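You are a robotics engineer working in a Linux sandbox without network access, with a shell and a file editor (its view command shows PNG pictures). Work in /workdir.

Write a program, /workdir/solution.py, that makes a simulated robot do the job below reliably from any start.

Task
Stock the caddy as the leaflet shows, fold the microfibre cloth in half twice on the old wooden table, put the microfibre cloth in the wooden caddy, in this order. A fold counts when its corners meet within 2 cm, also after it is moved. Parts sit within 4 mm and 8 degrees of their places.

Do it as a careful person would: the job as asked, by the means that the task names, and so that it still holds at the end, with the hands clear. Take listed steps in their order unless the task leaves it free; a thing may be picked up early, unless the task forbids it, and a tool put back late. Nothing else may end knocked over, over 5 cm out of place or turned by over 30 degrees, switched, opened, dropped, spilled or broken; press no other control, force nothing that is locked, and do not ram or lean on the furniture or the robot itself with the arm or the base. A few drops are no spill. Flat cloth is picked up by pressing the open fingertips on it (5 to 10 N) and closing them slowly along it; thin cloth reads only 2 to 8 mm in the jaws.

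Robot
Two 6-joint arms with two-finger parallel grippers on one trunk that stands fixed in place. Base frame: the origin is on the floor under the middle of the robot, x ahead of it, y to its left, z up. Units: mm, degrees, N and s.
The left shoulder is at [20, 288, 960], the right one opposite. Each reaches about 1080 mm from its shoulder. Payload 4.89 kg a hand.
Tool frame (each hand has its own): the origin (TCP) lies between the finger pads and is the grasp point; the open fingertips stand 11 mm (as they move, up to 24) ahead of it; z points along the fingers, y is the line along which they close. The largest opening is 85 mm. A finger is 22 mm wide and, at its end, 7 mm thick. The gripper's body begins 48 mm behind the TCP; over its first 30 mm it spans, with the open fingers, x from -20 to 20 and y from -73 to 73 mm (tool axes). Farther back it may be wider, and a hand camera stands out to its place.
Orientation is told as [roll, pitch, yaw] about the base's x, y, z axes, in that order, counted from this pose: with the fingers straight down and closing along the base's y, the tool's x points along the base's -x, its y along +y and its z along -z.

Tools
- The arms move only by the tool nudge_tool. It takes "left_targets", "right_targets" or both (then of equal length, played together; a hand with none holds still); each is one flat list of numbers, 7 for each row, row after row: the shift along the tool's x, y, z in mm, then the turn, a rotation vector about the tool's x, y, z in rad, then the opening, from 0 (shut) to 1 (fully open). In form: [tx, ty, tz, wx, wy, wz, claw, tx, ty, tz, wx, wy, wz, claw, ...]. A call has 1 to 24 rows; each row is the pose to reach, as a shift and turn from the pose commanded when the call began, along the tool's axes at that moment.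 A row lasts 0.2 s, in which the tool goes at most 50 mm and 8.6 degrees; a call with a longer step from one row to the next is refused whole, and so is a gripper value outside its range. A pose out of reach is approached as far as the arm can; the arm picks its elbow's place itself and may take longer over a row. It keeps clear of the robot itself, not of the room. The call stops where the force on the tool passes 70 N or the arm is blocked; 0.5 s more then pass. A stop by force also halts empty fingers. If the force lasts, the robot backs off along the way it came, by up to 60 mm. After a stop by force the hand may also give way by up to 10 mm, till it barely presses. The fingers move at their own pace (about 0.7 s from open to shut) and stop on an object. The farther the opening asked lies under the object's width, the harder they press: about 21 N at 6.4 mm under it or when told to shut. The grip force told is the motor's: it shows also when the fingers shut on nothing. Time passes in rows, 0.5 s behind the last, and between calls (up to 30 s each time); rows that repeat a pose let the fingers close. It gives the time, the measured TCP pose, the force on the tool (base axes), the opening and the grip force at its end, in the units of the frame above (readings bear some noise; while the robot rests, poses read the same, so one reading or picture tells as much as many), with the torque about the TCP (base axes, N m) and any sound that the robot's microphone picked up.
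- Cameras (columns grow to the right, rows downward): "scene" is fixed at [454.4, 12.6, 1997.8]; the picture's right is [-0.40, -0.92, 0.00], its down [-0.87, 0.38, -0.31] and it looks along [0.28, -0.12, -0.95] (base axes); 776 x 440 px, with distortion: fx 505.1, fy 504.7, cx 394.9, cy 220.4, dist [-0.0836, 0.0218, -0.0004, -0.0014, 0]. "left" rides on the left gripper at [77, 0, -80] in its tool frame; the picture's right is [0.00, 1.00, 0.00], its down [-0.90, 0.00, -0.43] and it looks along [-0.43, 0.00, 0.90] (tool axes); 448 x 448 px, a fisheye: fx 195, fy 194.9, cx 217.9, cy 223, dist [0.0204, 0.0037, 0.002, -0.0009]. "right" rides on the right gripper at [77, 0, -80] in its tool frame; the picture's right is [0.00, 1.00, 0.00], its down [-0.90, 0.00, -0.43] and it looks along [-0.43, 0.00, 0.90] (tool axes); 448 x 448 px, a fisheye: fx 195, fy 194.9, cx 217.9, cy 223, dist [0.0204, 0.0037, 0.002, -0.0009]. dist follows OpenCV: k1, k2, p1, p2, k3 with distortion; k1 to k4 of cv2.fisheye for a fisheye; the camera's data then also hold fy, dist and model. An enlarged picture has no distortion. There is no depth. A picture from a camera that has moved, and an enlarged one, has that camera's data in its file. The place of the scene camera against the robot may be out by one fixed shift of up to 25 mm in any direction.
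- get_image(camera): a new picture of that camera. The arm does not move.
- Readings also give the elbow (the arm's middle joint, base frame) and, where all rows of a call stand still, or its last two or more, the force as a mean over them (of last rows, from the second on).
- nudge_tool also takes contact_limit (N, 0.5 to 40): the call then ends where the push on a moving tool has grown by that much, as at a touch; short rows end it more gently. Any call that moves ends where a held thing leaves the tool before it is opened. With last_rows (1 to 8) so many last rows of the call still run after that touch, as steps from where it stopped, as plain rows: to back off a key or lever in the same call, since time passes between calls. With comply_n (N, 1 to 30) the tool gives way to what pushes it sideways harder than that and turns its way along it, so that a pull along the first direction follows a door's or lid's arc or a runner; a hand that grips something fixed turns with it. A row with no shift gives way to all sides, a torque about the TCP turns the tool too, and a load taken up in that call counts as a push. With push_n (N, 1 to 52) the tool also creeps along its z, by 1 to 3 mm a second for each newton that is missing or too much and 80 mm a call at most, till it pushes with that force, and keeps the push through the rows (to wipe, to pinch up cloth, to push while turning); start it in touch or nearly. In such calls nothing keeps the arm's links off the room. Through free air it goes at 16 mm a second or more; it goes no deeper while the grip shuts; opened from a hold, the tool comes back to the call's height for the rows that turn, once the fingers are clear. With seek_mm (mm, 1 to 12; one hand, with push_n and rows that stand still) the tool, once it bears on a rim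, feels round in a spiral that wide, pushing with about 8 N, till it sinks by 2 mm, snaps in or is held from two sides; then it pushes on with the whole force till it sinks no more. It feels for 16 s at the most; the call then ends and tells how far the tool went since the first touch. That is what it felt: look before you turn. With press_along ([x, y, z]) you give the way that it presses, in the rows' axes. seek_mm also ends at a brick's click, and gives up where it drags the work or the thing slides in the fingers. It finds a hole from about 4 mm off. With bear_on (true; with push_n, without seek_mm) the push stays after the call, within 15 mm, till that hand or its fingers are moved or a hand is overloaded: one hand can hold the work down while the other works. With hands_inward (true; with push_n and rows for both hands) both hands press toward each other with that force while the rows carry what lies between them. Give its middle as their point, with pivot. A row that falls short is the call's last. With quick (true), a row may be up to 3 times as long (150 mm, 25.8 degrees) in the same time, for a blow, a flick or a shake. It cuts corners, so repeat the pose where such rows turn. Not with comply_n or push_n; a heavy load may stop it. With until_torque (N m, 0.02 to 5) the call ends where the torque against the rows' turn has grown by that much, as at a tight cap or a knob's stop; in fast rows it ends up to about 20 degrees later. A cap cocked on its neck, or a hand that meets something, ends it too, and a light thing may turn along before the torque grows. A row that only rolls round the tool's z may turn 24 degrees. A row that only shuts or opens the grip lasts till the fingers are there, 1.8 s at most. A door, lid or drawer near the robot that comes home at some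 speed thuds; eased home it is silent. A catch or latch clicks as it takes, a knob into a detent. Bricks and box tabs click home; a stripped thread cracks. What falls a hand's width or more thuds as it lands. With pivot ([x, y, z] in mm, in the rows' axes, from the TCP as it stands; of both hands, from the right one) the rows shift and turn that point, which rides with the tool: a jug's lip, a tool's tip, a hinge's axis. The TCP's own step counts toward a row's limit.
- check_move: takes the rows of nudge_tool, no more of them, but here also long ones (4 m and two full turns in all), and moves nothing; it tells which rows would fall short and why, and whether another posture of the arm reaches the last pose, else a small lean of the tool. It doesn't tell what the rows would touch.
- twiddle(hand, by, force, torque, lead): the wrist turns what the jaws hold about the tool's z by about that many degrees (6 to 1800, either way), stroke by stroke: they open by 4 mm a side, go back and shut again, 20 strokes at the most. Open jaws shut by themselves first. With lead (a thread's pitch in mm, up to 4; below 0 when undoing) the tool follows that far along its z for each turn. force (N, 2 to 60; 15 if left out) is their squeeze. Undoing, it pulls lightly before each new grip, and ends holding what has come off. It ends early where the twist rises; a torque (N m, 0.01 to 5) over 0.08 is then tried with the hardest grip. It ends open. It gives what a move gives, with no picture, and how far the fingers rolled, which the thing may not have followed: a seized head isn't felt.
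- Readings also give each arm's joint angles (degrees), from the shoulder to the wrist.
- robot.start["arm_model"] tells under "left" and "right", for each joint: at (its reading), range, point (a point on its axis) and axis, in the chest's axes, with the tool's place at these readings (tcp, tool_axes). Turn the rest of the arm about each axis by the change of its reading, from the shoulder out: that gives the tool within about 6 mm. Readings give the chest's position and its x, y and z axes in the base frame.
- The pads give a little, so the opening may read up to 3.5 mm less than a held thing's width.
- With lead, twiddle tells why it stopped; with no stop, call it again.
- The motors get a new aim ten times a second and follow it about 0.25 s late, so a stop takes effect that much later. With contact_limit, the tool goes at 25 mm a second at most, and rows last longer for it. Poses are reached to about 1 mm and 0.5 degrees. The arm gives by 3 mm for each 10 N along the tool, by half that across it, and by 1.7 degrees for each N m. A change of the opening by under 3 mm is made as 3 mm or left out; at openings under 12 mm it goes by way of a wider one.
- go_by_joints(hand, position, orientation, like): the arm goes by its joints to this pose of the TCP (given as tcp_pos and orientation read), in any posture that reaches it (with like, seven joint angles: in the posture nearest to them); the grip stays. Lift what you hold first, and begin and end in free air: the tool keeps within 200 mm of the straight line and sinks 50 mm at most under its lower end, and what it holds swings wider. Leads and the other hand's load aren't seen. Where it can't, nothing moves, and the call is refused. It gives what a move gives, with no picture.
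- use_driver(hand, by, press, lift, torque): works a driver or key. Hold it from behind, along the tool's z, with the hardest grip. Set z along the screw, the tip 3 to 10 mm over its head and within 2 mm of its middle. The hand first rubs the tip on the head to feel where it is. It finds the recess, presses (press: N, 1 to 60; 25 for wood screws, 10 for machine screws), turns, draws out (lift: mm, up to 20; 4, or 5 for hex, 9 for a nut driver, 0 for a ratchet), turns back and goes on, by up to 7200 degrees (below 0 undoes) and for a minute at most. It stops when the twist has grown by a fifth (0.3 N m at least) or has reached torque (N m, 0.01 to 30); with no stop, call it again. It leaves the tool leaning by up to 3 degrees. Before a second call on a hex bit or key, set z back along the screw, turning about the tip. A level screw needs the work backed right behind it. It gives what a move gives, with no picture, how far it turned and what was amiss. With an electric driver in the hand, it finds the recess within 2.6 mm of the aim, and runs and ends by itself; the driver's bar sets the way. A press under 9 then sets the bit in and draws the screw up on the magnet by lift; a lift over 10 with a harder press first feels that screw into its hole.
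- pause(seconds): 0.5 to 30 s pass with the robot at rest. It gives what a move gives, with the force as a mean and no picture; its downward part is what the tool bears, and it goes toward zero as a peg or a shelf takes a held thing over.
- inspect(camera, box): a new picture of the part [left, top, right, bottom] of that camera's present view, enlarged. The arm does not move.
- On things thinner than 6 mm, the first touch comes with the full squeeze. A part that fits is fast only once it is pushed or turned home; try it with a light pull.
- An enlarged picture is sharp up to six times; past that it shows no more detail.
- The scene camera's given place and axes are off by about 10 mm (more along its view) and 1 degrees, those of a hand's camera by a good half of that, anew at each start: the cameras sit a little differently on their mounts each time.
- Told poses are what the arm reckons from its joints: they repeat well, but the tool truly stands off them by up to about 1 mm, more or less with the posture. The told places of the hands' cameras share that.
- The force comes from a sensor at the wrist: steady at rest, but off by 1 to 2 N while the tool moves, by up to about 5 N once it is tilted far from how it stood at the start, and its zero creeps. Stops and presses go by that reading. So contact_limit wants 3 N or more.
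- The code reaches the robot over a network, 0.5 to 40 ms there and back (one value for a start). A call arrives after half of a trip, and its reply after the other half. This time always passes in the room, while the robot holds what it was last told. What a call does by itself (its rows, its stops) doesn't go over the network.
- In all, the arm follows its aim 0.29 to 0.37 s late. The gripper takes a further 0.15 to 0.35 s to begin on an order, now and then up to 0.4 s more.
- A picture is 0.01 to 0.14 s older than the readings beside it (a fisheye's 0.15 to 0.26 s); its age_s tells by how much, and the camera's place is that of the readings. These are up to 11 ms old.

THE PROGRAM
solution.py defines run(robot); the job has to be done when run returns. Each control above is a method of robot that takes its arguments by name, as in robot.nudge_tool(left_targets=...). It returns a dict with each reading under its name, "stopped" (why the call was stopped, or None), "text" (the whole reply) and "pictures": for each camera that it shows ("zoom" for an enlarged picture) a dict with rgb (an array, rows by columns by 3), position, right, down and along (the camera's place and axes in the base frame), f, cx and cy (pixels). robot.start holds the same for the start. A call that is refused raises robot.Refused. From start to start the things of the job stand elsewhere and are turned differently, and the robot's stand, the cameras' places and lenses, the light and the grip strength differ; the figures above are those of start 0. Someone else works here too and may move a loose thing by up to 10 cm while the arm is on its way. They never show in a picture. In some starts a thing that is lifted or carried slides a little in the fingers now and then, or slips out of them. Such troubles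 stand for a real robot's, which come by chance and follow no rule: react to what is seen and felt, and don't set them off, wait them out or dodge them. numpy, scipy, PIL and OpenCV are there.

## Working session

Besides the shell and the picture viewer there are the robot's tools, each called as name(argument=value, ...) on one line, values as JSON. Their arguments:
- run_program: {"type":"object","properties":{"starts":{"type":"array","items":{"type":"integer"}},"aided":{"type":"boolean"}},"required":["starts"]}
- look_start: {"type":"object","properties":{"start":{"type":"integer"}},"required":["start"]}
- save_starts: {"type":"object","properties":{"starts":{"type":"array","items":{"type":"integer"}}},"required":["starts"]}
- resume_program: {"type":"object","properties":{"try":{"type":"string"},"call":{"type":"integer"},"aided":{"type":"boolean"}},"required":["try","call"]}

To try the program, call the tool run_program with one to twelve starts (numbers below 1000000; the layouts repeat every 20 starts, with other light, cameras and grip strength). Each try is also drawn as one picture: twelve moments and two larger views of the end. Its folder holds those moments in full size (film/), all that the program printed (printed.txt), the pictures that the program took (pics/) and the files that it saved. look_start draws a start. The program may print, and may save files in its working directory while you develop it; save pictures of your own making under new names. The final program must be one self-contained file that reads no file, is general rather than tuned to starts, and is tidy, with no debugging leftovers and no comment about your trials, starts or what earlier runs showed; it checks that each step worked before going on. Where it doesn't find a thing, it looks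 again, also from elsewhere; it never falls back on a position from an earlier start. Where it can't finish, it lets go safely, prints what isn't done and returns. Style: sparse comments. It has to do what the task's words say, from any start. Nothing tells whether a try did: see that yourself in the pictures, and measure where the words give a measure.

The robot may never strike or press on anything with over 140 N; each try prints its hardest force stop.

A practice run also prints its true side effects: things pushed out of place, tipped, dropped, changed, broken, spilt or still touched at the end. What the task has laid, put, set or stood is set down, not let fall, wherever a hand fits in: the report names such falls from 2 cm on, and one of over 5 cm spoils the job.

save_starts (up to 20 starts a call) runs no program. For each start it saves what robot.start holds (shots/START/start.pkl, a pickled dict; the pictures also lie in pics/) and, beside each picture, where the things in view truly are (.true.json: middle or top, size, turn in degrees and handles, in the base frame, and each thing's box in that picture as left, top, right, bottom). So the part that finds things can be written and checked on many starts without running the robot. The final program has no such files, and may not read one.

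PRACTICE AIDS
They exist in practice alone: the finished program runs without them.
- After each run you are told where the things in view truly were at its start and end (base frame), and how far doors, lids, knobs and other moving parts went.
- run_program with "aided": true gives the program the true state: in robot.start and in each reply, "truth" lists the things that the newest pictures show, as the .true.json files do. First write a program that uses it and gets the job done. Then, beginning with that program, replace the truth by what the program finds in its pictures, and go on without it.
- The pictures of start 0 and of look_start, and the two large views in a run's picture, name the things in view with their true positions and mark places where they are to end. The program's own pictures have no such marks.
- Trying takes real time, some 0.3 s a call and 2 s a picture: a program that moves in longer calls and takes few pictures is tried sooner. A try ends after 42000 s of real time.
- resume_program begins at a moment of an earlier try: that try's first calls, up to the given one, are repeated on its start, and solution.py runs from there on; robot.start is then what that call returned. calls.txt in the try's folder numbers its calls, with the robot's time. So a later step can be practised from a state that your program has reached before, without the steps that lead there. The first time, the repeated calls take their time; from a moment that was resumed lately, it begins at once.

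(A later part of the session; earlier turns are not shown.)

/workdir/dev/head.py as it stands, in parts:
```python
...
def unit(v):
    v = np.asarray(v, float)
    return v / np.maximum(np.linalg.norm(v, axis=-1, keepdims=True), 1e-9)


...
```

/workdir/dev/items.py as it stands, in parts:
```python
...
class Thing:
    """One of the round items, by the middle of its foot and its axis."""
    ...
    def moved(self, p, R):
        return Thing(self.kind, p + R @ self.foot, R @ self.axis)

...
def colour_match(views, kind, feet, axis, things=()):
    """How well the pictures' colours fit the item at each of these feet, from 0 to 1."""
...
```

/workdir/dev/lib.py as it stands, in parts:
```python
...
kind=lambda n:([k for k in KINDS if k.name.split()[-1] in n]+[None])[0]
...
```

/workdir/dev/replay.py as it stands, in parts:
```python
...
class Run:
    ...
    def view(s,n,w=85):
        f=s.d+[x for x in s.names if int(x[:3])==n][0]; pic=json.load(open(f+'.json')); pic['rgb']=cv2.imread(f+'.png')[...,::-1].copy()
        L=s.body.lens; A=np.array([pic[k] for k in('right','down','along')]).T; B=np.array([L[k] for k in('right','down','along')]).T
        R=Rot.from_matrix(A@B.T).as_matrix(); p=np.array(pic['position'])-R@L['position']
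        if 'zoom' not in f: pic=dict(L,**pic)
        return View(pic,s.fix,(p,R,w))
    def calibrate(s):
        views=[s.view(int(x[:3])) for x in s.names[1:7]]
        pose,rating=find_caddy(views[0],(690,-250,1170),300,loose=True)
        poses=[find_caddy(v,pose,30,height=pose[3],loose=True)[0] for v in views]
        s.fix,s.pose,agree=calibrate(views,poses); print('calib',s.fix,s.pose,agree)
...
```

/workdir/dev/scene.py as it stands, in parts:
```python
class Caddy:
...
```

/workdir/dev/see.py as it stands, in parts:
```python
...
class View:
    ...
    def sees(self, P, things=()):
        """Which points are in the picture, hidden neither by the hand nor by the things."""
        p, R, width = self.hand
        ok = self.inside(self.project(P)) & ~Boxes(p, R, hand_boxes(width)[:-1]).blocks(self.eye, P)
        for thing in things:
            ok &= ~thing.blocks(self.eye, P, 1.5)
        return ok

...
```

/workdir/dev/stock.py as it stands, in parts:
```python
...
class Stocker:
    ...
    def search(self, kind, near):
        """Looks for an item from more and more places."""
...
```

```bash
cd /workdir && python - <<'E'
import glob,re,numpy as np
L=[]
for f in sorted(glob.glob('runs/0[2-5][0-9]_start*/notes.txt')):
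    if int(f[5:8])<21: continue
    ls=open(f).read().split('\n')
    for i,l in enumerate(ls):
        m=re.search(r' lower (-?[\d.]+)',l)
        if m:
            d=float(m.group(1)); L.append(d)
            if d>4 or d<-4:
                nxt=[x[10:70] for x in ls[i+1:i+4] if re.search(' (again|seek) ',x)]
                k=[x for x in ls[:i] if ' locate ' in x][-1].split('locate')[1][:12]
                print(f[5:17],k,d,*nxt,sep=' | ')
L=np.array(L); print(len(L),np.histogram(L,[-99,-4,-2,2,4,8,17,34,99])[0])
E
```

```text
021_start100 |  torch 1 15  | 22.7 | seek [ 4.4 -1.9 -1.9] [-1.6, 6.7, 6.1]
021_start102 |  brush 1 15  | 22.1 | seek [ 5.5 -2.2 -1.2] [1.8, 6.8, 7.5]
021_start103 |  oil bottle  | 22.8
021_start103 |  brush 1 130 | 23.7 | seek [ 2.7 -0.4 -0.2] [0.2, -0.7, 0.9]
021_start108 |  grease tub  | 22.4 | seek [ 5.6 -2.  -0.6] [-0.1, 6.4, 7.5]
021_start108 |  torch 1 130 | 22.3
021_start115 |  oil bottle  | 22.2
021_start117 |  brush 1 130 | 21.7 | seek [-1.  -5.5  0.2] [6.7, 0.3, 9.2]
021_start118 |  torch 1 15  | 24.34 | seek [0.5 2.5 0.9] [-0.2, -0.1, 0.7]
023_start204 |  brush 1 15  | 17.55 | again [0.2 0.4 0.1] [3.3, 0.1, 1.3]
023_start209 |  brush 1 130 | 22.6 | again [0.1 0.3 0.1] [-0.8, 0.1, 5.5]
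023_start210 |  grease tub  | 8.1 | again [ 0.  0. -0.] [-0.6, -0.7, 4.5]
023_start211 |  oil bottle  | 21.6 | again [-0.3  0.2  0.2] [1.1, 2.7, 3.7]
023_start214 |  brush 1 15  | 21.8 | again [ 0.2  0.3 -0.2] [-0.7, 0.5, 4.4]
023_start219 |  torch 1 15  | 24.0 | again [-0.2  0.2 24. ] [-0.1, 0.3, 1.8] | seek [ 1.6 -0.   0.2] [0.2, 0.0, 0.8]
024_start222 |  brush 1 130 | 21.69 | again [ 0.   0.5 -0.8] [1.7, 1.3, 2.6]
024_start223 |  oil bottle  | 64.04
024_start223 |  oil bottle  | 64.05
024_start223 |  oil bottle  | 78.11
024_start223 |  oil bottle  | 62.89
024_start223 |  oil bottle  | 76.39
024_start223 |  oil bottle  | 77.19
024_start223 |  oil bottle  | 76.59
024_start223 |  oil bottle  | 63.69
024_start223 |  oil bottle  | 76.69
024_start223 |  oil bottle  | 78.29
024_start223 |  oil bottle  | 76.69
024_start223 |  oil bottle  | 75.59
024_start223 |  oil bottle  | 77.69
024_start223 |  oil bottle  | 75.39
024_start223 |  oil bottle  | 76.89
024_start223 |  oil bottle  | 75.59
024_start226 |  grease tub  | 21.7 | again [-0.2  0.5  0.2] [-1.1, 0.4, 1.8]
024_start227 |  screw jar 1 | 22.0 | again [-0.5  0.  -0.2] [-0.8, 0.2, 2.1]
024_start227 |  brush 1 130 | 23.13 | again [ 0.1 -0.1  1.4] [-0.7, 0.0, 5.2]
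024_start227 |  torch 1 15  | 21.7 | again [-0.2  0.2 -0.1] [2.9, -1.2, 1.9]
024_start229 |  brush 1 130 | 21.9 | again [-0.3 -0.1  0.2] [-0.5, -0.2, 3.4]
024_start231 |  cleaner can | 22.1 | again [0.3 0.2 0. ] [0.0, -0.2, 4.4]
024_start231 |  oil bottle  | 22.9 | again [ 0.3 -0.5 -0. ] [1.7, -1.5, 3.4]
024_start231 |  brush 1 15  | 24.95 | again [-0.   1.  24.8] [-1.2, -4.0, -1.1] | seek [-2.2  4.2  8.1] [-0.9, -4.0, 0.6]
025_start243 |  oil bottle  | 22.81 | again [-0.1 -0.4  0.4] [-1.0, 1.0, 3.3]
025_start244 |  screw jar 1 | 21.9 | again [ 0.2 -0.2  0.1] [0.2, 0.5, 2.2]
025_start244 |  oil bottle  | 13.8 | again [ 0.1 -0.   0. ] [0.9, -0.3, 5.0]
025_start244 |  brush 1 15  | 20.91 | again [ 0.7 -0.2 -0.9] [1.7, -2.3, 1.9]
025_start245 |  brush 1 15  | 24.59 | again [-0.4  0.6  1.8] [-0.8, 0.0, 8.9]
025_start247 |  torch 1 15  | 21.23 | again [ 0.2 -0.4 20.9] [1.0, -0.3, 1.4] | seek [ 3.5  4.1 -4.4] [-2.1, 0.0, 6.2]
025_start248 |  screw jar 1 | 21.8 | again [ 0.2 -0.   0.1] [-1.2, -0.4, 3.4]
025_start248 |  grease tub  | 22.6 | again [-0.4 -0.1  0.1] [-0.7, -0.1, 3.4]
025_start250 |  brush 1 130 | 21.9 | again [ 0.5 -0.  -0.1] [-0.3, 0.1, 3.6]
025_start250 |  cleaner can | 22.0 | again [0.1 0.3 0.2] [-1.1, 0.9, 3.5]
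025_start255 |  oil bottle  | 24.8 | again [-0.6  0.   1.8] [-1.6, 0.5, 2.6]
043_start380 |  brush 1 15  | 22.2 | again [-0.1 -0.7  0.1] [1.0, -2.2, 4.9]
043_start381 |  oil bottle  | 22.1 | again [0.3 0.6 0. ] [0.3, -1.1, 3.5]
043_start382 |  oil bottle  | 21.4 | again [-0.2 -0.1 -0.3] [0.8, -0.5, 2.8]
043_start383 |  grease tub  | 4.9
043_start384 |  brush 1 130 | 21.9 | again [0.5 0.5 0. ] [0.5, 0.0, 2.1]
043_start384 |  oil bottle  | 21.85 | again [ 0.1 -0.1  0.2] [2.9, 1.3, 2.8]
043_start387 |  grease tub  | 22.6 | again [-0.1 -0.1  0.2] [-0.1, -1.5, 3.5]
043_start387 |  cleaner can | 22.3 | again [-0.2 -0.3  0. ] [0.2, 0.1, 3.2]
043_start388 |  oil bottle  | 18.38 | again [ 0.5  0.7 -2.4] [1.5, -0.2, 0.6]
043_start388 |  brush 1 15  | 13.42 | again [ 0.  -0.  -1.7] [0.2, -0.2, 0.3]
043_start389 |  brush 1 15  | 21.6 | again [-0.1  0.3 -0.1] [-0.8, 2.5, 2.4]
048_start361 |  screw jar 1 | 21.9 | again [ 0.2  0.1 -0.4] [-0.7, 0.0, 2.2]
048_start365 |  brush 1 15  | 20.87 | again [-0.  -0.3 21.4] [0.5, 0.4, -0.1] | seek [ 0.6 -0.3 -1. ] [0.1, 0.0, 1.1]
048_start367 |  grease tub  | 22.6 | again [ 0.  -0.1  0.1] [-0.8, -0.5, 3.1]
048_start374 |  screw jar 1 | 21.9 | again [-0.1 -0.  -0.2] [-1.0, -0.7, 1.7]
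048_start374 |  torch 1 15  | 23.21 | again [ 0.5  0.  23.1] [1.0, 0.9, -0.4] | seek [ 0.3  5.5 22.6] [-1.1, 0.2, 6.8]
048_start374 |  torch 1 15  | 21.92 | again [ 0.4  0.4 21.9] [0.9, 1.5, 0.7] | seek [ 5.1  1.  20.8] [-1.4, 4.4, 7.5]
048_start374 |  torch 1 15  | 22.89 | again [ 0.3 -0.  22.9] [-0.4, 2.1, 0.3] | seek [ 4.1  3.4 21.5] [-0.9, 3.5, 5.8]
048_start374 |  torch 1 15  | 24.16 | again [ 0.2  0.  24.3] [0.2, 1.7, 0.2] | seek [ 3.3  4.6 23.5] [0.9, 1.5, 7.0]
048_start374 |  torch 1 15  | 24.23 | again [ 0.1  0.5 24.2] [0.2, 1.9, 0.9] | seek [ 2.8  5.2 23.7] [-1.8, 2.3, 7.0]
048_start374 |  torch 1 15  | 24.57 | again [ 0.3 -0.  24.5] [0.0, 2.0, 0.3] | seek [ 1.7  4.5 24.1] [-1.9, 3.1, 6.9]
048_start374 |  torch 1 15  | 25.33 | again [-0.1 -0.1 25.3] [1.4, -0.1, 0.3] | seek [-0.1 -5.6 24.7] [3.8, -0.3, 4.0]
048_start374 |  torch 1 15  | 25.03 | again [ 0.1  0.  25. ] [1.7, -0.4, -0.5] | seek [-1.9  4.5 24. ] [0.1, 0.8, 6.5]
048_start374 |  torch 1 15  | 24.08 | again [ 0.1 -0.2 24.3] [1.7, 0.1, -0.2] | seek [ 5.2 -3.2 23.6] [2.2, 0.8, 6.2]
048_start374 |  torch 1 15  | 25.1 | again [ 0.1 -0.  25.1] [1.1, -0.9, 0.5] | seek [ 5.8 -0.5 24.7] [-0.4, 0.6, 6.0]
048_start374 |  torch 1 15  | 24.25 | again [-0.  -0.2 24.2] [1.2, -0.5, -0.7] | seek [ 5.2 -0.7 23.6] [0.4, -0.1, 4.9]
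048_start374 |  torch 1 15  | 24.4 | again [-0.4 -0.3 24.4] [1.5, -0.4, 0.7] | seek [-2.5  4.4 23.1] [0.3, -0.5, 7.2]
048_start374 |  torch 1 15  | 25.45 | again [ 0.1 -0.1 25.5] [1.4, 0.2, -0.5] | seek [0.6 4.3 1.2] [1.4, -0.6, -0.4]
048_start374 |  brush 1 15  | 22.77 | again [ 0.  -0.7 -0.1] [0.2, -0.3, 3.9]
048_start387 |  grease tub  | 22.5 | again [-0.1  0.2  0.2] [-0.1, -1.1, 3.7]
048_start393 |  brush 1 15  | 22.0 | again [ 0.7 -0.3 -1.4] [4.1, -1.3, 1.4]
052_start401 |  screw jar 1 | 22.66 | again [-0.6  0.3  0.5] [-0.6, -0.5, 3.5]
052_start401 |  oil bottle  | 23.3 | again [-0.7  0.4 -0.1] [2.1, 2.1, 2.9]
052_start401 |  oil bottle  | 21.9 | again [-0.1 -0.6  0.2] [2.7, 1.4, 2.6]
052_start402 |  screw jar 1 | 22.2 | again [-0.  -0.2 -0. ] [-0.9, -0.3, 2.7]
052_start402 |  brush 1 130 | 21.67 | again [ 0.4  0.2 -1.4] [1.3, 0.1, 1.7]
052_start404 |  brush 1 130 | 22.6 | again [ 0.4 -0.1  0. ] [0.1, 1.0, 3.5]
052_start404 |  grease tub  | 22.84 | again [-0.2 -0.   0.3] [0.4, 2.1, 2.8]
052_start404 |  brush 1 130 | 21.6 | again [0.3 0.4 0. ] [-1.1, 1.0, 3.1]
052_start408 |  brush 1 130 | 22.1 | again [ 0.1 -0.1 -0.3] [-1.6, -0.1, 4.2]
052_start409 |  brush 1 15  | 17.25 | again [ 0.4 -0.4 -1.1] [1.9, -2.5, 2.3]
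461 [  0   6 363   0   1   3  72  16]
```

```bash
cd /workdir && cat dev/t_see.py; cp dev/items.py bak/items_061.py; cp dev/stock.py bak/stock_061.py; cp dev/head.py bak/head_061.py; cp dev/see.py bak/see_061.py
cat > dev/t_col.py <<'E'
exec(open('/workdir/dev/replay.py').read())
r=Run('062_start574'); r.calibrate(); K=kind('brush'); caddy=Caddy(r.pose)
for n in (155,164,167,170):
    v=r.view(n,20.); p,R,_=v.hand; t=Thing(K,[-.5,-.7,63.2],[0,0,-1]).moved(p,R)
    sp=t.foot+np.outer([.1,.5,.9],t.axis)*t.length; line=unit(v.eye-t.middle); face=unit(line-(line@t.axis)*t.axis)
    print(n,v.sees(sp),v.sees(sp+t.radius*face),colour_match([v],K,t.foot[None],t.axis,[caddy]))
E
python dev/t_col.py
```

```text
import os,glob; os.environ['PARTS']='head geo see items scene'
exec(open('/workdir/dev/lib.py').read())
def cl(e):
    t=[t for t in e['truth'] or [] if 'cloth' in t['name']]
    return np.array(t[0]['own_corners']) if t else None
E=[]
for r in sys.argv[1:]:
  for d in sorted(glob.glob(f'/workdir/runs/{r}_start*')):
    L,T=load(d.split('/')[-1]); I=[i for i,e in enumerate(L) if e['left'][0][2]<800 and 35<e['w']<60]
    if len(I)<2: continue
    out=[d.split('start')[1]]; row=[]
    for k in (0,1):
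        e=L[I[k]-1]; c=cl(e); v=V(e,T['fix']); o,pl=find_cloth(v,at(v.eye,750),[]); P=Patch(o)
        if k==0: err=P.middle-c.mean(0); out+=['open',err[:2],'size',P.size,'yaw %.1f'%(P.yaw-heading(c[2]+c[3]-c[0]-c[1]))]
        else: err=(P.corners[1]+P.corners[2])/2-c.mean(0); out+=['strip',err[:2],'yaw %.1f'%(heading(P.corners[2]-P.corners[1])-heading(c[2]+c[3]-c[0]-c[1]))]
        row+=list(err[:2])
    out+=['fix',(T['fix']/MOUNT).round(1),'z %.1f'%T['pose'][3]]; E.append(row)
    print(*[x.round(1) if isinstance(x,np.ndarray) else x for x in out])
E=np.array(E); print(E.mean(0),E.std(0)); print(np.corrcoef(E.T))
calib [  5.55   4.02 -13.12   0.01  -0.01   0.01] [ 731.85 -184.07    2.54  779.76] 0.8758503401360545
155 [ True  True False] [ True  True  True] [0.4]
164 [ True  True False] [ True  True  True] [0.39]
167 [ True  True False] [ True  True  True] [0.4]
170 [ True  True False] [ True  True  True] [0.4]
```

```bash
cd /workdir && cmp solution.py bak/solution_061.py && wc -l solution.py dev/{head,geo,see,items,scene,body,bench,stock,fold,main}.py && grep -n "def colour_match" -A40 dev/items.py
```

```text
  1591 solution.py
    97 dev/head.py
   153 dev/geo.py
   242 dev/see.py
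   214 dev/items.py
   123 dev/scene.py
   103 dev/body.py
   107 dev/bench.py
   302 dev/stock.py
   250 dev/fold.py
    21 dev/main.py
  3203 total
105:def colour_match(views, kind, feet, axis, things=()):
106-    """How well the pictures' colours fit the item at each of these feet, from 0 to 1."""
107-    model = Thing(kind, np.zeros(3), axis)
108-    P, N, area, colours = model.skin()
109-    level = np.round(2 * P[:, 2] / model.length).astype(int)
110-    P, N, ends, colours = P @ model.frame.T, N @ model.frame.T, N[:, 2] != 0, np.array(colours)
111-    spine = feet[:, None] + np.outer([0.1, 0.5, 0.9], axis) * model.length
112-    groups = [(name, end, (colours == name) & (ends == end))
113-              for name in set(colours) - {'any'} for end in (False, True)]
114-    hits, shown, weights = np.zeros((3, len(groups), len(feet)))
115-    around, count = np.zeros((2, len(feet)))
116-    for view in views:
117-        line = view.eye - spine[:, 1]
118-        size = (view.f[0] / np.linalg.norm(line, axis=1)) ** 2
119-        seen, line = view.sees(spine, things), unit(line)
120-        weight = np.maximum(line @ N.T - 0.25, 0) * area * size[:, None]
121-        for i, (name, end, group) in enumerate(groups):
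122-            w = weight[:, group] * seen[:, level[group]]
123-            glare = 0.25 * (end and name in HUES)
124-            if name in HUES and abs(axis[2]) < 0.5:
125-                glare = np.maximum(glare, 0.65 * view.shows('burnt', feet[:, None] + P[group]))
126-            hits[i] += (w * np.maximum(view.shows(name, feet[:, None] + P[group]), glare)).sum(1)
127-            shown[i] += w.sum(1)
128-            weights[i] += weight[:, group].sum(1) + 0.03 * (not end) * area[group].sum() * size
129-        side = unit(np.cross(axis, line) + 1e-6)[:, None] * (model.radius + 7)
130-        out = view.shows(kind.parts[0][3], np.concatenate([spine + side, spine - side], 1))
131-        around += (out * np.tile(seen, 2)).mean(1)
132-        count += seen.mean(1)
133-    share = np.sqrt(weights) / np.maximum(np.sqrt(weights).sum(0), 1e-6)
134-    match = np.exp((share * np.log(0.02 + (hits + 0.01 * weights) / (shown + 0.05 * weights + 1e-6))).sum(0))
135-    return match * (1 - 0.6 * around / np.maximum(count, 1e-6)) * ramp(count, 0.3, 0.9)
136-
137-
138-def edge_match(view, thing, things=()):
139-    P, T = thing.outline(view, things)
140-    return view.support(thing.foot + P @ thing.frame.T, T @ thing.frame.T).mean() if len(P) > 15 else 0.0
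141-
142-
143-def settle(views, thing, shifts, things):
144-    """Tries small shifts of a guess against colours and edges: rating, thing and the picture that shows it best."""
145-    outlines = [thing.outline(view, things) for view in views]
```

```bash
cd /workdir && cat dev/stock.py
```

```text
NOISE = np.array([[0.8, 2, 0.8], [0.012, 0.035, 0.012]])


def in_hand(kind, pitch, depth):
    """An item in the tool's frame, gripped at an angle to its axis with the fingertips that far past it."""
    R = tool(0, pitch)
    p = kind.hold[0] * UP - (tips(kind.hold[1]) - depth) * R[:, 2]
    return Thing(kind, -p @ R, UP @ R)


def best_pose(held, thing, gap, points, dislike, least=2.5):
    """The hand's best pose for having the held item where the thing is: score, position and rotation."""
    best = -100.0, None, None
    shut, lowest = held.kind.hold[1], thing.cloud()[:, 2].min()
    for angle in np.arange(0, 360, 7.5):
        R = thing.frame @ turn(angle) @ held.frame.T
        p = thing.foot - R @ held.foot
        if R[2, 2] > -0.46 or abs(R[2, 1]) > 0.3:
            continue
        if not all(reachable('right', q, R) for q in (p, at(p, ABOVE_ALL + max(underhang(R, shut), p[2] - lowest)))):
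            continue
        room, cost = 16.0, dislike(p, R) + 15 * abs(R[2, 1])
        for lift, width in ((0, shut + gap), (0, shut), (25, shut + gap), (55, shut + gap), (90, shut + gap)):
            if room - cost > best[0]:
                room = min(room, clearance(p + lift * UP, R, width, points))
        if room > least and room - cost > best[0]:
            best = room - cost, p, R
    return best


class Stocker:
    """Puts the items in their holes with the right hand."""

    def __init__(self, bench):
        self.bench, self.body = bench, bench.body
        self.held = self.bias = None
        self.failed = []

    def pose(self):
        return self.body.pos('right'), self.body.rot('right')

    def carried(self):
        return [self.held.moved(*self.pose())] if self.held else []

    def move(self, *stops, **options):
        """Moves through the stops and tells whether it got there; a lost item ends the attempt."""
        stopped = self.body.go(*({'right': stop} for stop in stops), **options)
        lost = 'left the tool' in (stopped or '')
        if self.held and (lost or self.body.width('right') < 0.4 * self.held.kind.hold[1]):
            self.held = None
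            raise Retry('it slipped from the fingers')
        return not stopped

    def travel(self, p, R, claw=None):
        """Goes toward the place above a pose; with an item, low and slowly, and a part of a long way at a time."""
        bench, start = self.bench, self.pose()
        shape = hand_cloud(max(self.body.width('right'), 85 * (claw or 0)))
        points, ground = bench.obstacles(), lambda P: np.full(P.shape[:-1], ABOVE_ALL - LIFT)
        if self.held:
            shape = np.vstack([shape, self.held.cloud()])
            points, ground = np.vstack([points, bench.caddy.cloud()]), bench.caddy.ground
        for margin in (8, 4, 0) if self.held else (24, 12, 8, 4, 0):
            stops = route(start, (p, R), shape, points, ground, margin, bench.edge + 40)
            if stops:
                break
        else:
            raise Retry('no clear way')
        note('travel', margin, len(stops), np.array([s[0] for s in stops[::6] + stops[-1:]]).round().astype(int).tolist())
        if self.held:
            self.move(*self.first_leg(stops), hold=2, contact_limit=5)
        elif margin < 24:
            self.move(*[(*stop, claw) for stop in stops], step=12, hold=2)
        else:
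            self.move(*[(*stop, claw) for stop in stops], hold=2)

    def first_leg(self, stops):
        """The stops up to the next look. An item that has slid down must be seen before it meets higher ground."""
        ground = [self.bench.caddy.ground(self.held.moved(*stop).cloud()).max() for stop in stops]
        steps = [i for i in range(4, min(len(stops), 24)) if ground[i] > ground[i - 1]]
        return stops[:min(steps, default=18 if len(stops) > 24 else 24)]

    def goals(self, kind):
        """Where an item may be put: in its hole, else stood or laid in the compartment to be gripped anew."""
        caddy = self.bench.caddy
        back = -caddy.frame[:, 0]
        lying = caddy.point(-55, 0, FLOOR + kind.hold[1] / 2) - back * kind.parts[-1][1] / 2
        return [caddy.seated(kind), Thing(kind, caddy.point(-65, 0, FLOOR)), Thing(kind, lying, back)]

    def plan_placing(self, held, goal, now):
        bench, kind = self.bench, held.kind
        rim = at(goal.foot, RIM) + kind.hole[2] * ring(12)

        def dislike(p, R):
            seen = self.body.view_from(p + (RIM + 7 - FLOOR) * UP, R, kind.hold[1]).sees(rim, bench.things(kind))
            return 8 * (1 - seen.mean()) + 0.02 * way('right', p, now, p, R)[2]

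        return best_pose(held, goal, 8, np.vstack([bench.obstacles(kind), bench.caddy.cloud()]), dislike,
                         -1 if self.held else 2.5)

    def plan_grip(self, thing):
        """The best grip of an item: how it will lie in the hand, the hand's pose, its opening and the goal it suits."""
        kind, now = thing.kind, self.pose()[1]
        points = np.vstack([self.bench.obstacles(kind), self.bench.caddy.cloud()])

        def dislike(p, R):
            again = sum(np.linalg.norm(rotvec(R.T @ other)) < 0.6 for other in self.failed)
            return 8 * again + 0.02 * way('right', p, now, p, R)[2]

        if thing.stands:
            grips = [(pitch, 10, max(0.35 * pitch, -0.2 * pitch)) for pitch in (0, -12, 12, -24, 24, -34, 34)]
        else:
            grips = [(side * pitch, depth, -0.6 * depth) for side in (-1, 1) for depth in (10, 5, 1)
                     for pitch in (30, 38, 45, 52, 60, 75, 90, 105, 120, 135, 150)]
        best = -np.inf, None
        for gap, least in ((16, 2.5), (8, 0.5)):
            for pitch, depth, cost in grips:
                held = in_hand(kind, pitch, depth)
                score, p, R = best_pose(held, thing, gap, points, dislike, least)
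                for i, goal in enumerate(self.goals(kind)):
                    further = np.linalg.norm(goal.middle - thing.middle) > 25 or goal.axis @ thing.axis < 0.9
                    if p is not None and further and score - cost - 25 * i + 16 > best[0]:
                        placing, q, _ = self.plan_placing(held, goal, R)
                        if q is not None and score - cost - 25 * i + placing > best[0]:
                            best = score - cost - 25 * i + placing, (held, p, R, (kind.hold[1] + gap) / 85, i)
            note('plan', gap, best[0], best[1] and (best[1][4], round(np.degrees(np.arccos(min(1, -best[1][2][2, 2]))))))
            if best[1]:
                return best[1]
        raise Retry('no grip within reach')

    def search(self, kind, near):
        """Looks for an item from more and more places."""
        bench, views = self.bench, []
        bench.forget(kind)
        x, y = np.clip(near[:2], [540, -420], [800, 100])
        for eye, yaw in (((x - 50, y, 1090), 0), ((x, y - 110, 1090), 70), ((x, y + 110, 1090), -70),
                         ((560, -400, 1130), 0), ((820, -380, 1120), 0), ((700, 130, 1150), 0),
                         ((690, -150, 1170), 120)):
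            views.append(self.body.look_from(eye, tool(yaw)))
            bench.follow_caddy(views[-1])
            if len(views) > 1 and bench.locate(views[-3:], kind, (x, y), 450, 0.34, False):
                return bench.follow_things(views[-1], kind)
        raise Retry('it is nowhere to be seen')

    def sight(self, kind):
        """Looks at an item from close by; tells whether all is where it was thought to be."""
        bench, view = self.bench, self.body.look()
        thing, places = bench.loose[kind], bench.places()
        bench.follow_caddy(view)
        seen = any(bench.locate([view], kind, thing.middle, span, least, thing.stands)
                   for span, least in ((15, 0.22), (130, 0.33)))
        if not seen or kind in bench.filled:
            raise Retry('it is not where it was')
        bench.follow_things(view, kind)
        return not bench.changed(places)

    def approach(self, kind):
        """Brings the open hand just over an item; returns the pose to grip it in and the goal that this is good for."""
        bench = self.bench
        for _ in range(5):
            held, p, R, claw, goal = self.plan_grip(bench.loose[kind])
            self.travel(p, R, claw)
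            over = bench.loose[kind].cloud()[:, 2].max() + 8 + tips(85 * claw)
            if self.sight(kind) and self.move((at(p, over),), contact_limit=4) and self.sight(kind):
                p = p + at(bench.loose[kind].middle - held.moved(p, R).middle, 0)
                self.move((at(p, over),), hold=1)
                return p, goal
            self.rise()
        raise Retry('it does not keep still')

    def pick(self, kind):
        """Grips an item; returns which goal it is to go to."""
        bench, body = self.bench, self.body
        p, goal = self.approach(kind)
        if not self.move((p,), contact_limit=4) and body.pos('right')[2] > p[2] + 4:
            raise Retry('the fingers met something')
        body.still({'right': [0] * 4})
        note('grip', body.width('right'), body.read['right_finger_force'], body.read['right_contact_force'])
        if abs(body.width('right') - kind.hold[1] + 2) > 6:
            raise Retry('the grip missed')
        thing = bench.loose.pop(kind)
        p, R = self.pose()
        seen = thing.moved(-p @ R, R.T)
        self.held, self.bias = Thing(kind, seen.foot * [1, 0, 1], seen.axis * [1, 0, 1]), np.zeros((2, 3))
        if thing.stands:
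            change, rating = self.look_at_held()
            note('reference', rating, change[0], np.degrees(change[1]))
            if rating > 0.35 and np.linalg.norm(change[0]) < 6:
                self.bias = change
        if bench.caddy.ground(thing.middle) == RIM:
            self.move((p + 45 * UP,), step=10)
        return goal

    def look_at_held(self):
        """How far the held item's foot and axis seem to have moved in the fingers, and a rating."""
        held, thing = self.held, self.carried()[0]
        view = self.body.look(np.vstack([thing.cloud(), thing.foot - 55 * thing.axis]))
        before = Thing(held.kind, *[held.foot, held.axis] + self.bias)
        now, rating = held_thing(view, before, [self.bench.caddy, *self.bench.things()])
        return np.array([now.foot - before.foot, now.axis - before.axis]), rating

    def aim(self, goal):
        """Looks at the caddy and at the held item; returns the hand's pose that brings the item to its goal."""
        bench, kind = self.bench, self.held.kind
        view = self.body.look()
        found = bench.follow_caddy(view, self.carried())
        bench.follow_things(view, held=self.carried())
        foot = self.carried()[0].foot
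        if foot[2] > RIM + 12 or bench.caddy.ground(foot) < RIM:
            change, rating = self.look_at_held()
            slid, swung = (change - np.clip(change, -NOISE, NOISE)) * (rating > 0.35)
            self.held = Thing(kind, self.held.foot + slid, self.held.axis + swung)
            note('held', rating, change[0], np.degrees(change[1]), thing=self.carried()[0])
        return found, *self.plan_placing(self.held, self.goals(kind)[goal], self.pose()[1])[1:]

    def place(self, goal):
        """Brings the held item to its goal and lets go of it there."""
        bench, body, kind = self.bench, self.body, self.held.kind
        found, (_, p, R) = False, self.plan_placing(self.held, self.goals(kind)[goal], self.pose()[1])
        for _ in range(18):
            here = self.pose()[0]
            if p is None and goal == 2:
                raise Retry('there is no room for the hand')
            if p is None:
                goal += 1
            elif max(way('right', *self.pose(), at(p, here[2]), R)[1:]) > 9:
                self.travel(p, R)
            elif not found:
                self.move((at(here, min(here[2] + 30, p[2] + 130)),), step=10, hold=2)
            elif self.lower(p, R, goal == 0):
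                break
            found, p, R = self.aim(goal)
        else:
            raise Retry('it would not go in')
        thing, self.held = self.carried()[0], None
        self.set_down()
        if goal == 0 and thing.foot[2] < FLOOR + 5:
            bench.filled.append(kind)
        else:
            view = body.look()
            bench.follow_caddy(view, [thing])
            bench.locate([view], kind, thing.middle, 15, 0.22, thing.stands)

    def lower(self, p, R, hole):
        """Lowers the held item till it touches; tells whether it is down."""
        body = self.body
        self.move((at(p, body.pos('right')[2]), R), hold=2)
        self.move((p - 6 * UP,), contact_limit=4)
        note('lower', body.pos('right')[2] - p[2], body.read['right_contact_force'])
        if hole and 8 < body.pos('right')[2] - p[2] < 34:
            self.move((p - 2 * UP,), step=2, contact_limit=10)
            note('again', body.pos('right') - p, body.read['right_contact_force'])
        if hole and 17 < body.pos('right')[2] - p[2] < 34:
            body.still({'right': [0, 0]}, push_n=8, seek_mm=5, press_along=(-UP @ R).tolist())
            note('seek', body.pos('right') - p, body.read['right_contact_force'])
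        if body.pos('right')[2] < p[2] + 17:
            return True
        self.move((body.pos('right') + 25 * UP,), step=10, hold=2)
        return False

    def rise(self):
        p, R = self.pose()
        self.move((at(p, max(p[2], ABOVE_ALL + underhang(R, 0))),), step=25)

    def set_down(self):
        """Lowers what the hand still holds till it bears on something, lets go and rises."""
        if self.held:
            self.held = None
            self.move((self.body.pos('right') - 200 * UP,), contact_limit=4)
        self.body.still({'right': [min(1, (self.body.width('right') + 10) / 85)] * 5})
        self.rise()

    def check(self):
        """Looks at the stocked caddy from two sides and sees to any item that isn't in its hole."""
        bench, deck = self.bench, self.bench.caddy.point(100, 0, 1060)
        views = []
        for offset, yaw, pitch in (([-130, -60, 0], 20, -20), ([-20, -130, 0], 85, -20)):
            views.append(self.body.look_from(deck + offset, tool(yaw, pitch)))
            bench.follow_caddy(views[-1])
        for kind in KINDS:
            if not bench.locate(views, kind, bench.caddy.seated(kind).foot, 10, 0.2):
                bench.forget(kind)
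            self.stock(kind)

    def stock(self, kind):
        bench, trouble, self.failed = self.bench, None, []
        near = bench.caddy.top + [0, -200, 0]
        for _ in range(8):
            try:
                if kind not in bench.loose and kind not in bench.filled:
                    self.search(kind, near)
                if kind in bench.filled:
                    return
                self.place(self.pick(kind))
            except Retry as error:
                note('RETRY', kind.name, error)
                trouble, near = error, self.body.pos('right')
                self.failed.append(self.pose()[1])
                self.set_down()
                bench.forget(kind)
        raise Failed(trouble)
```

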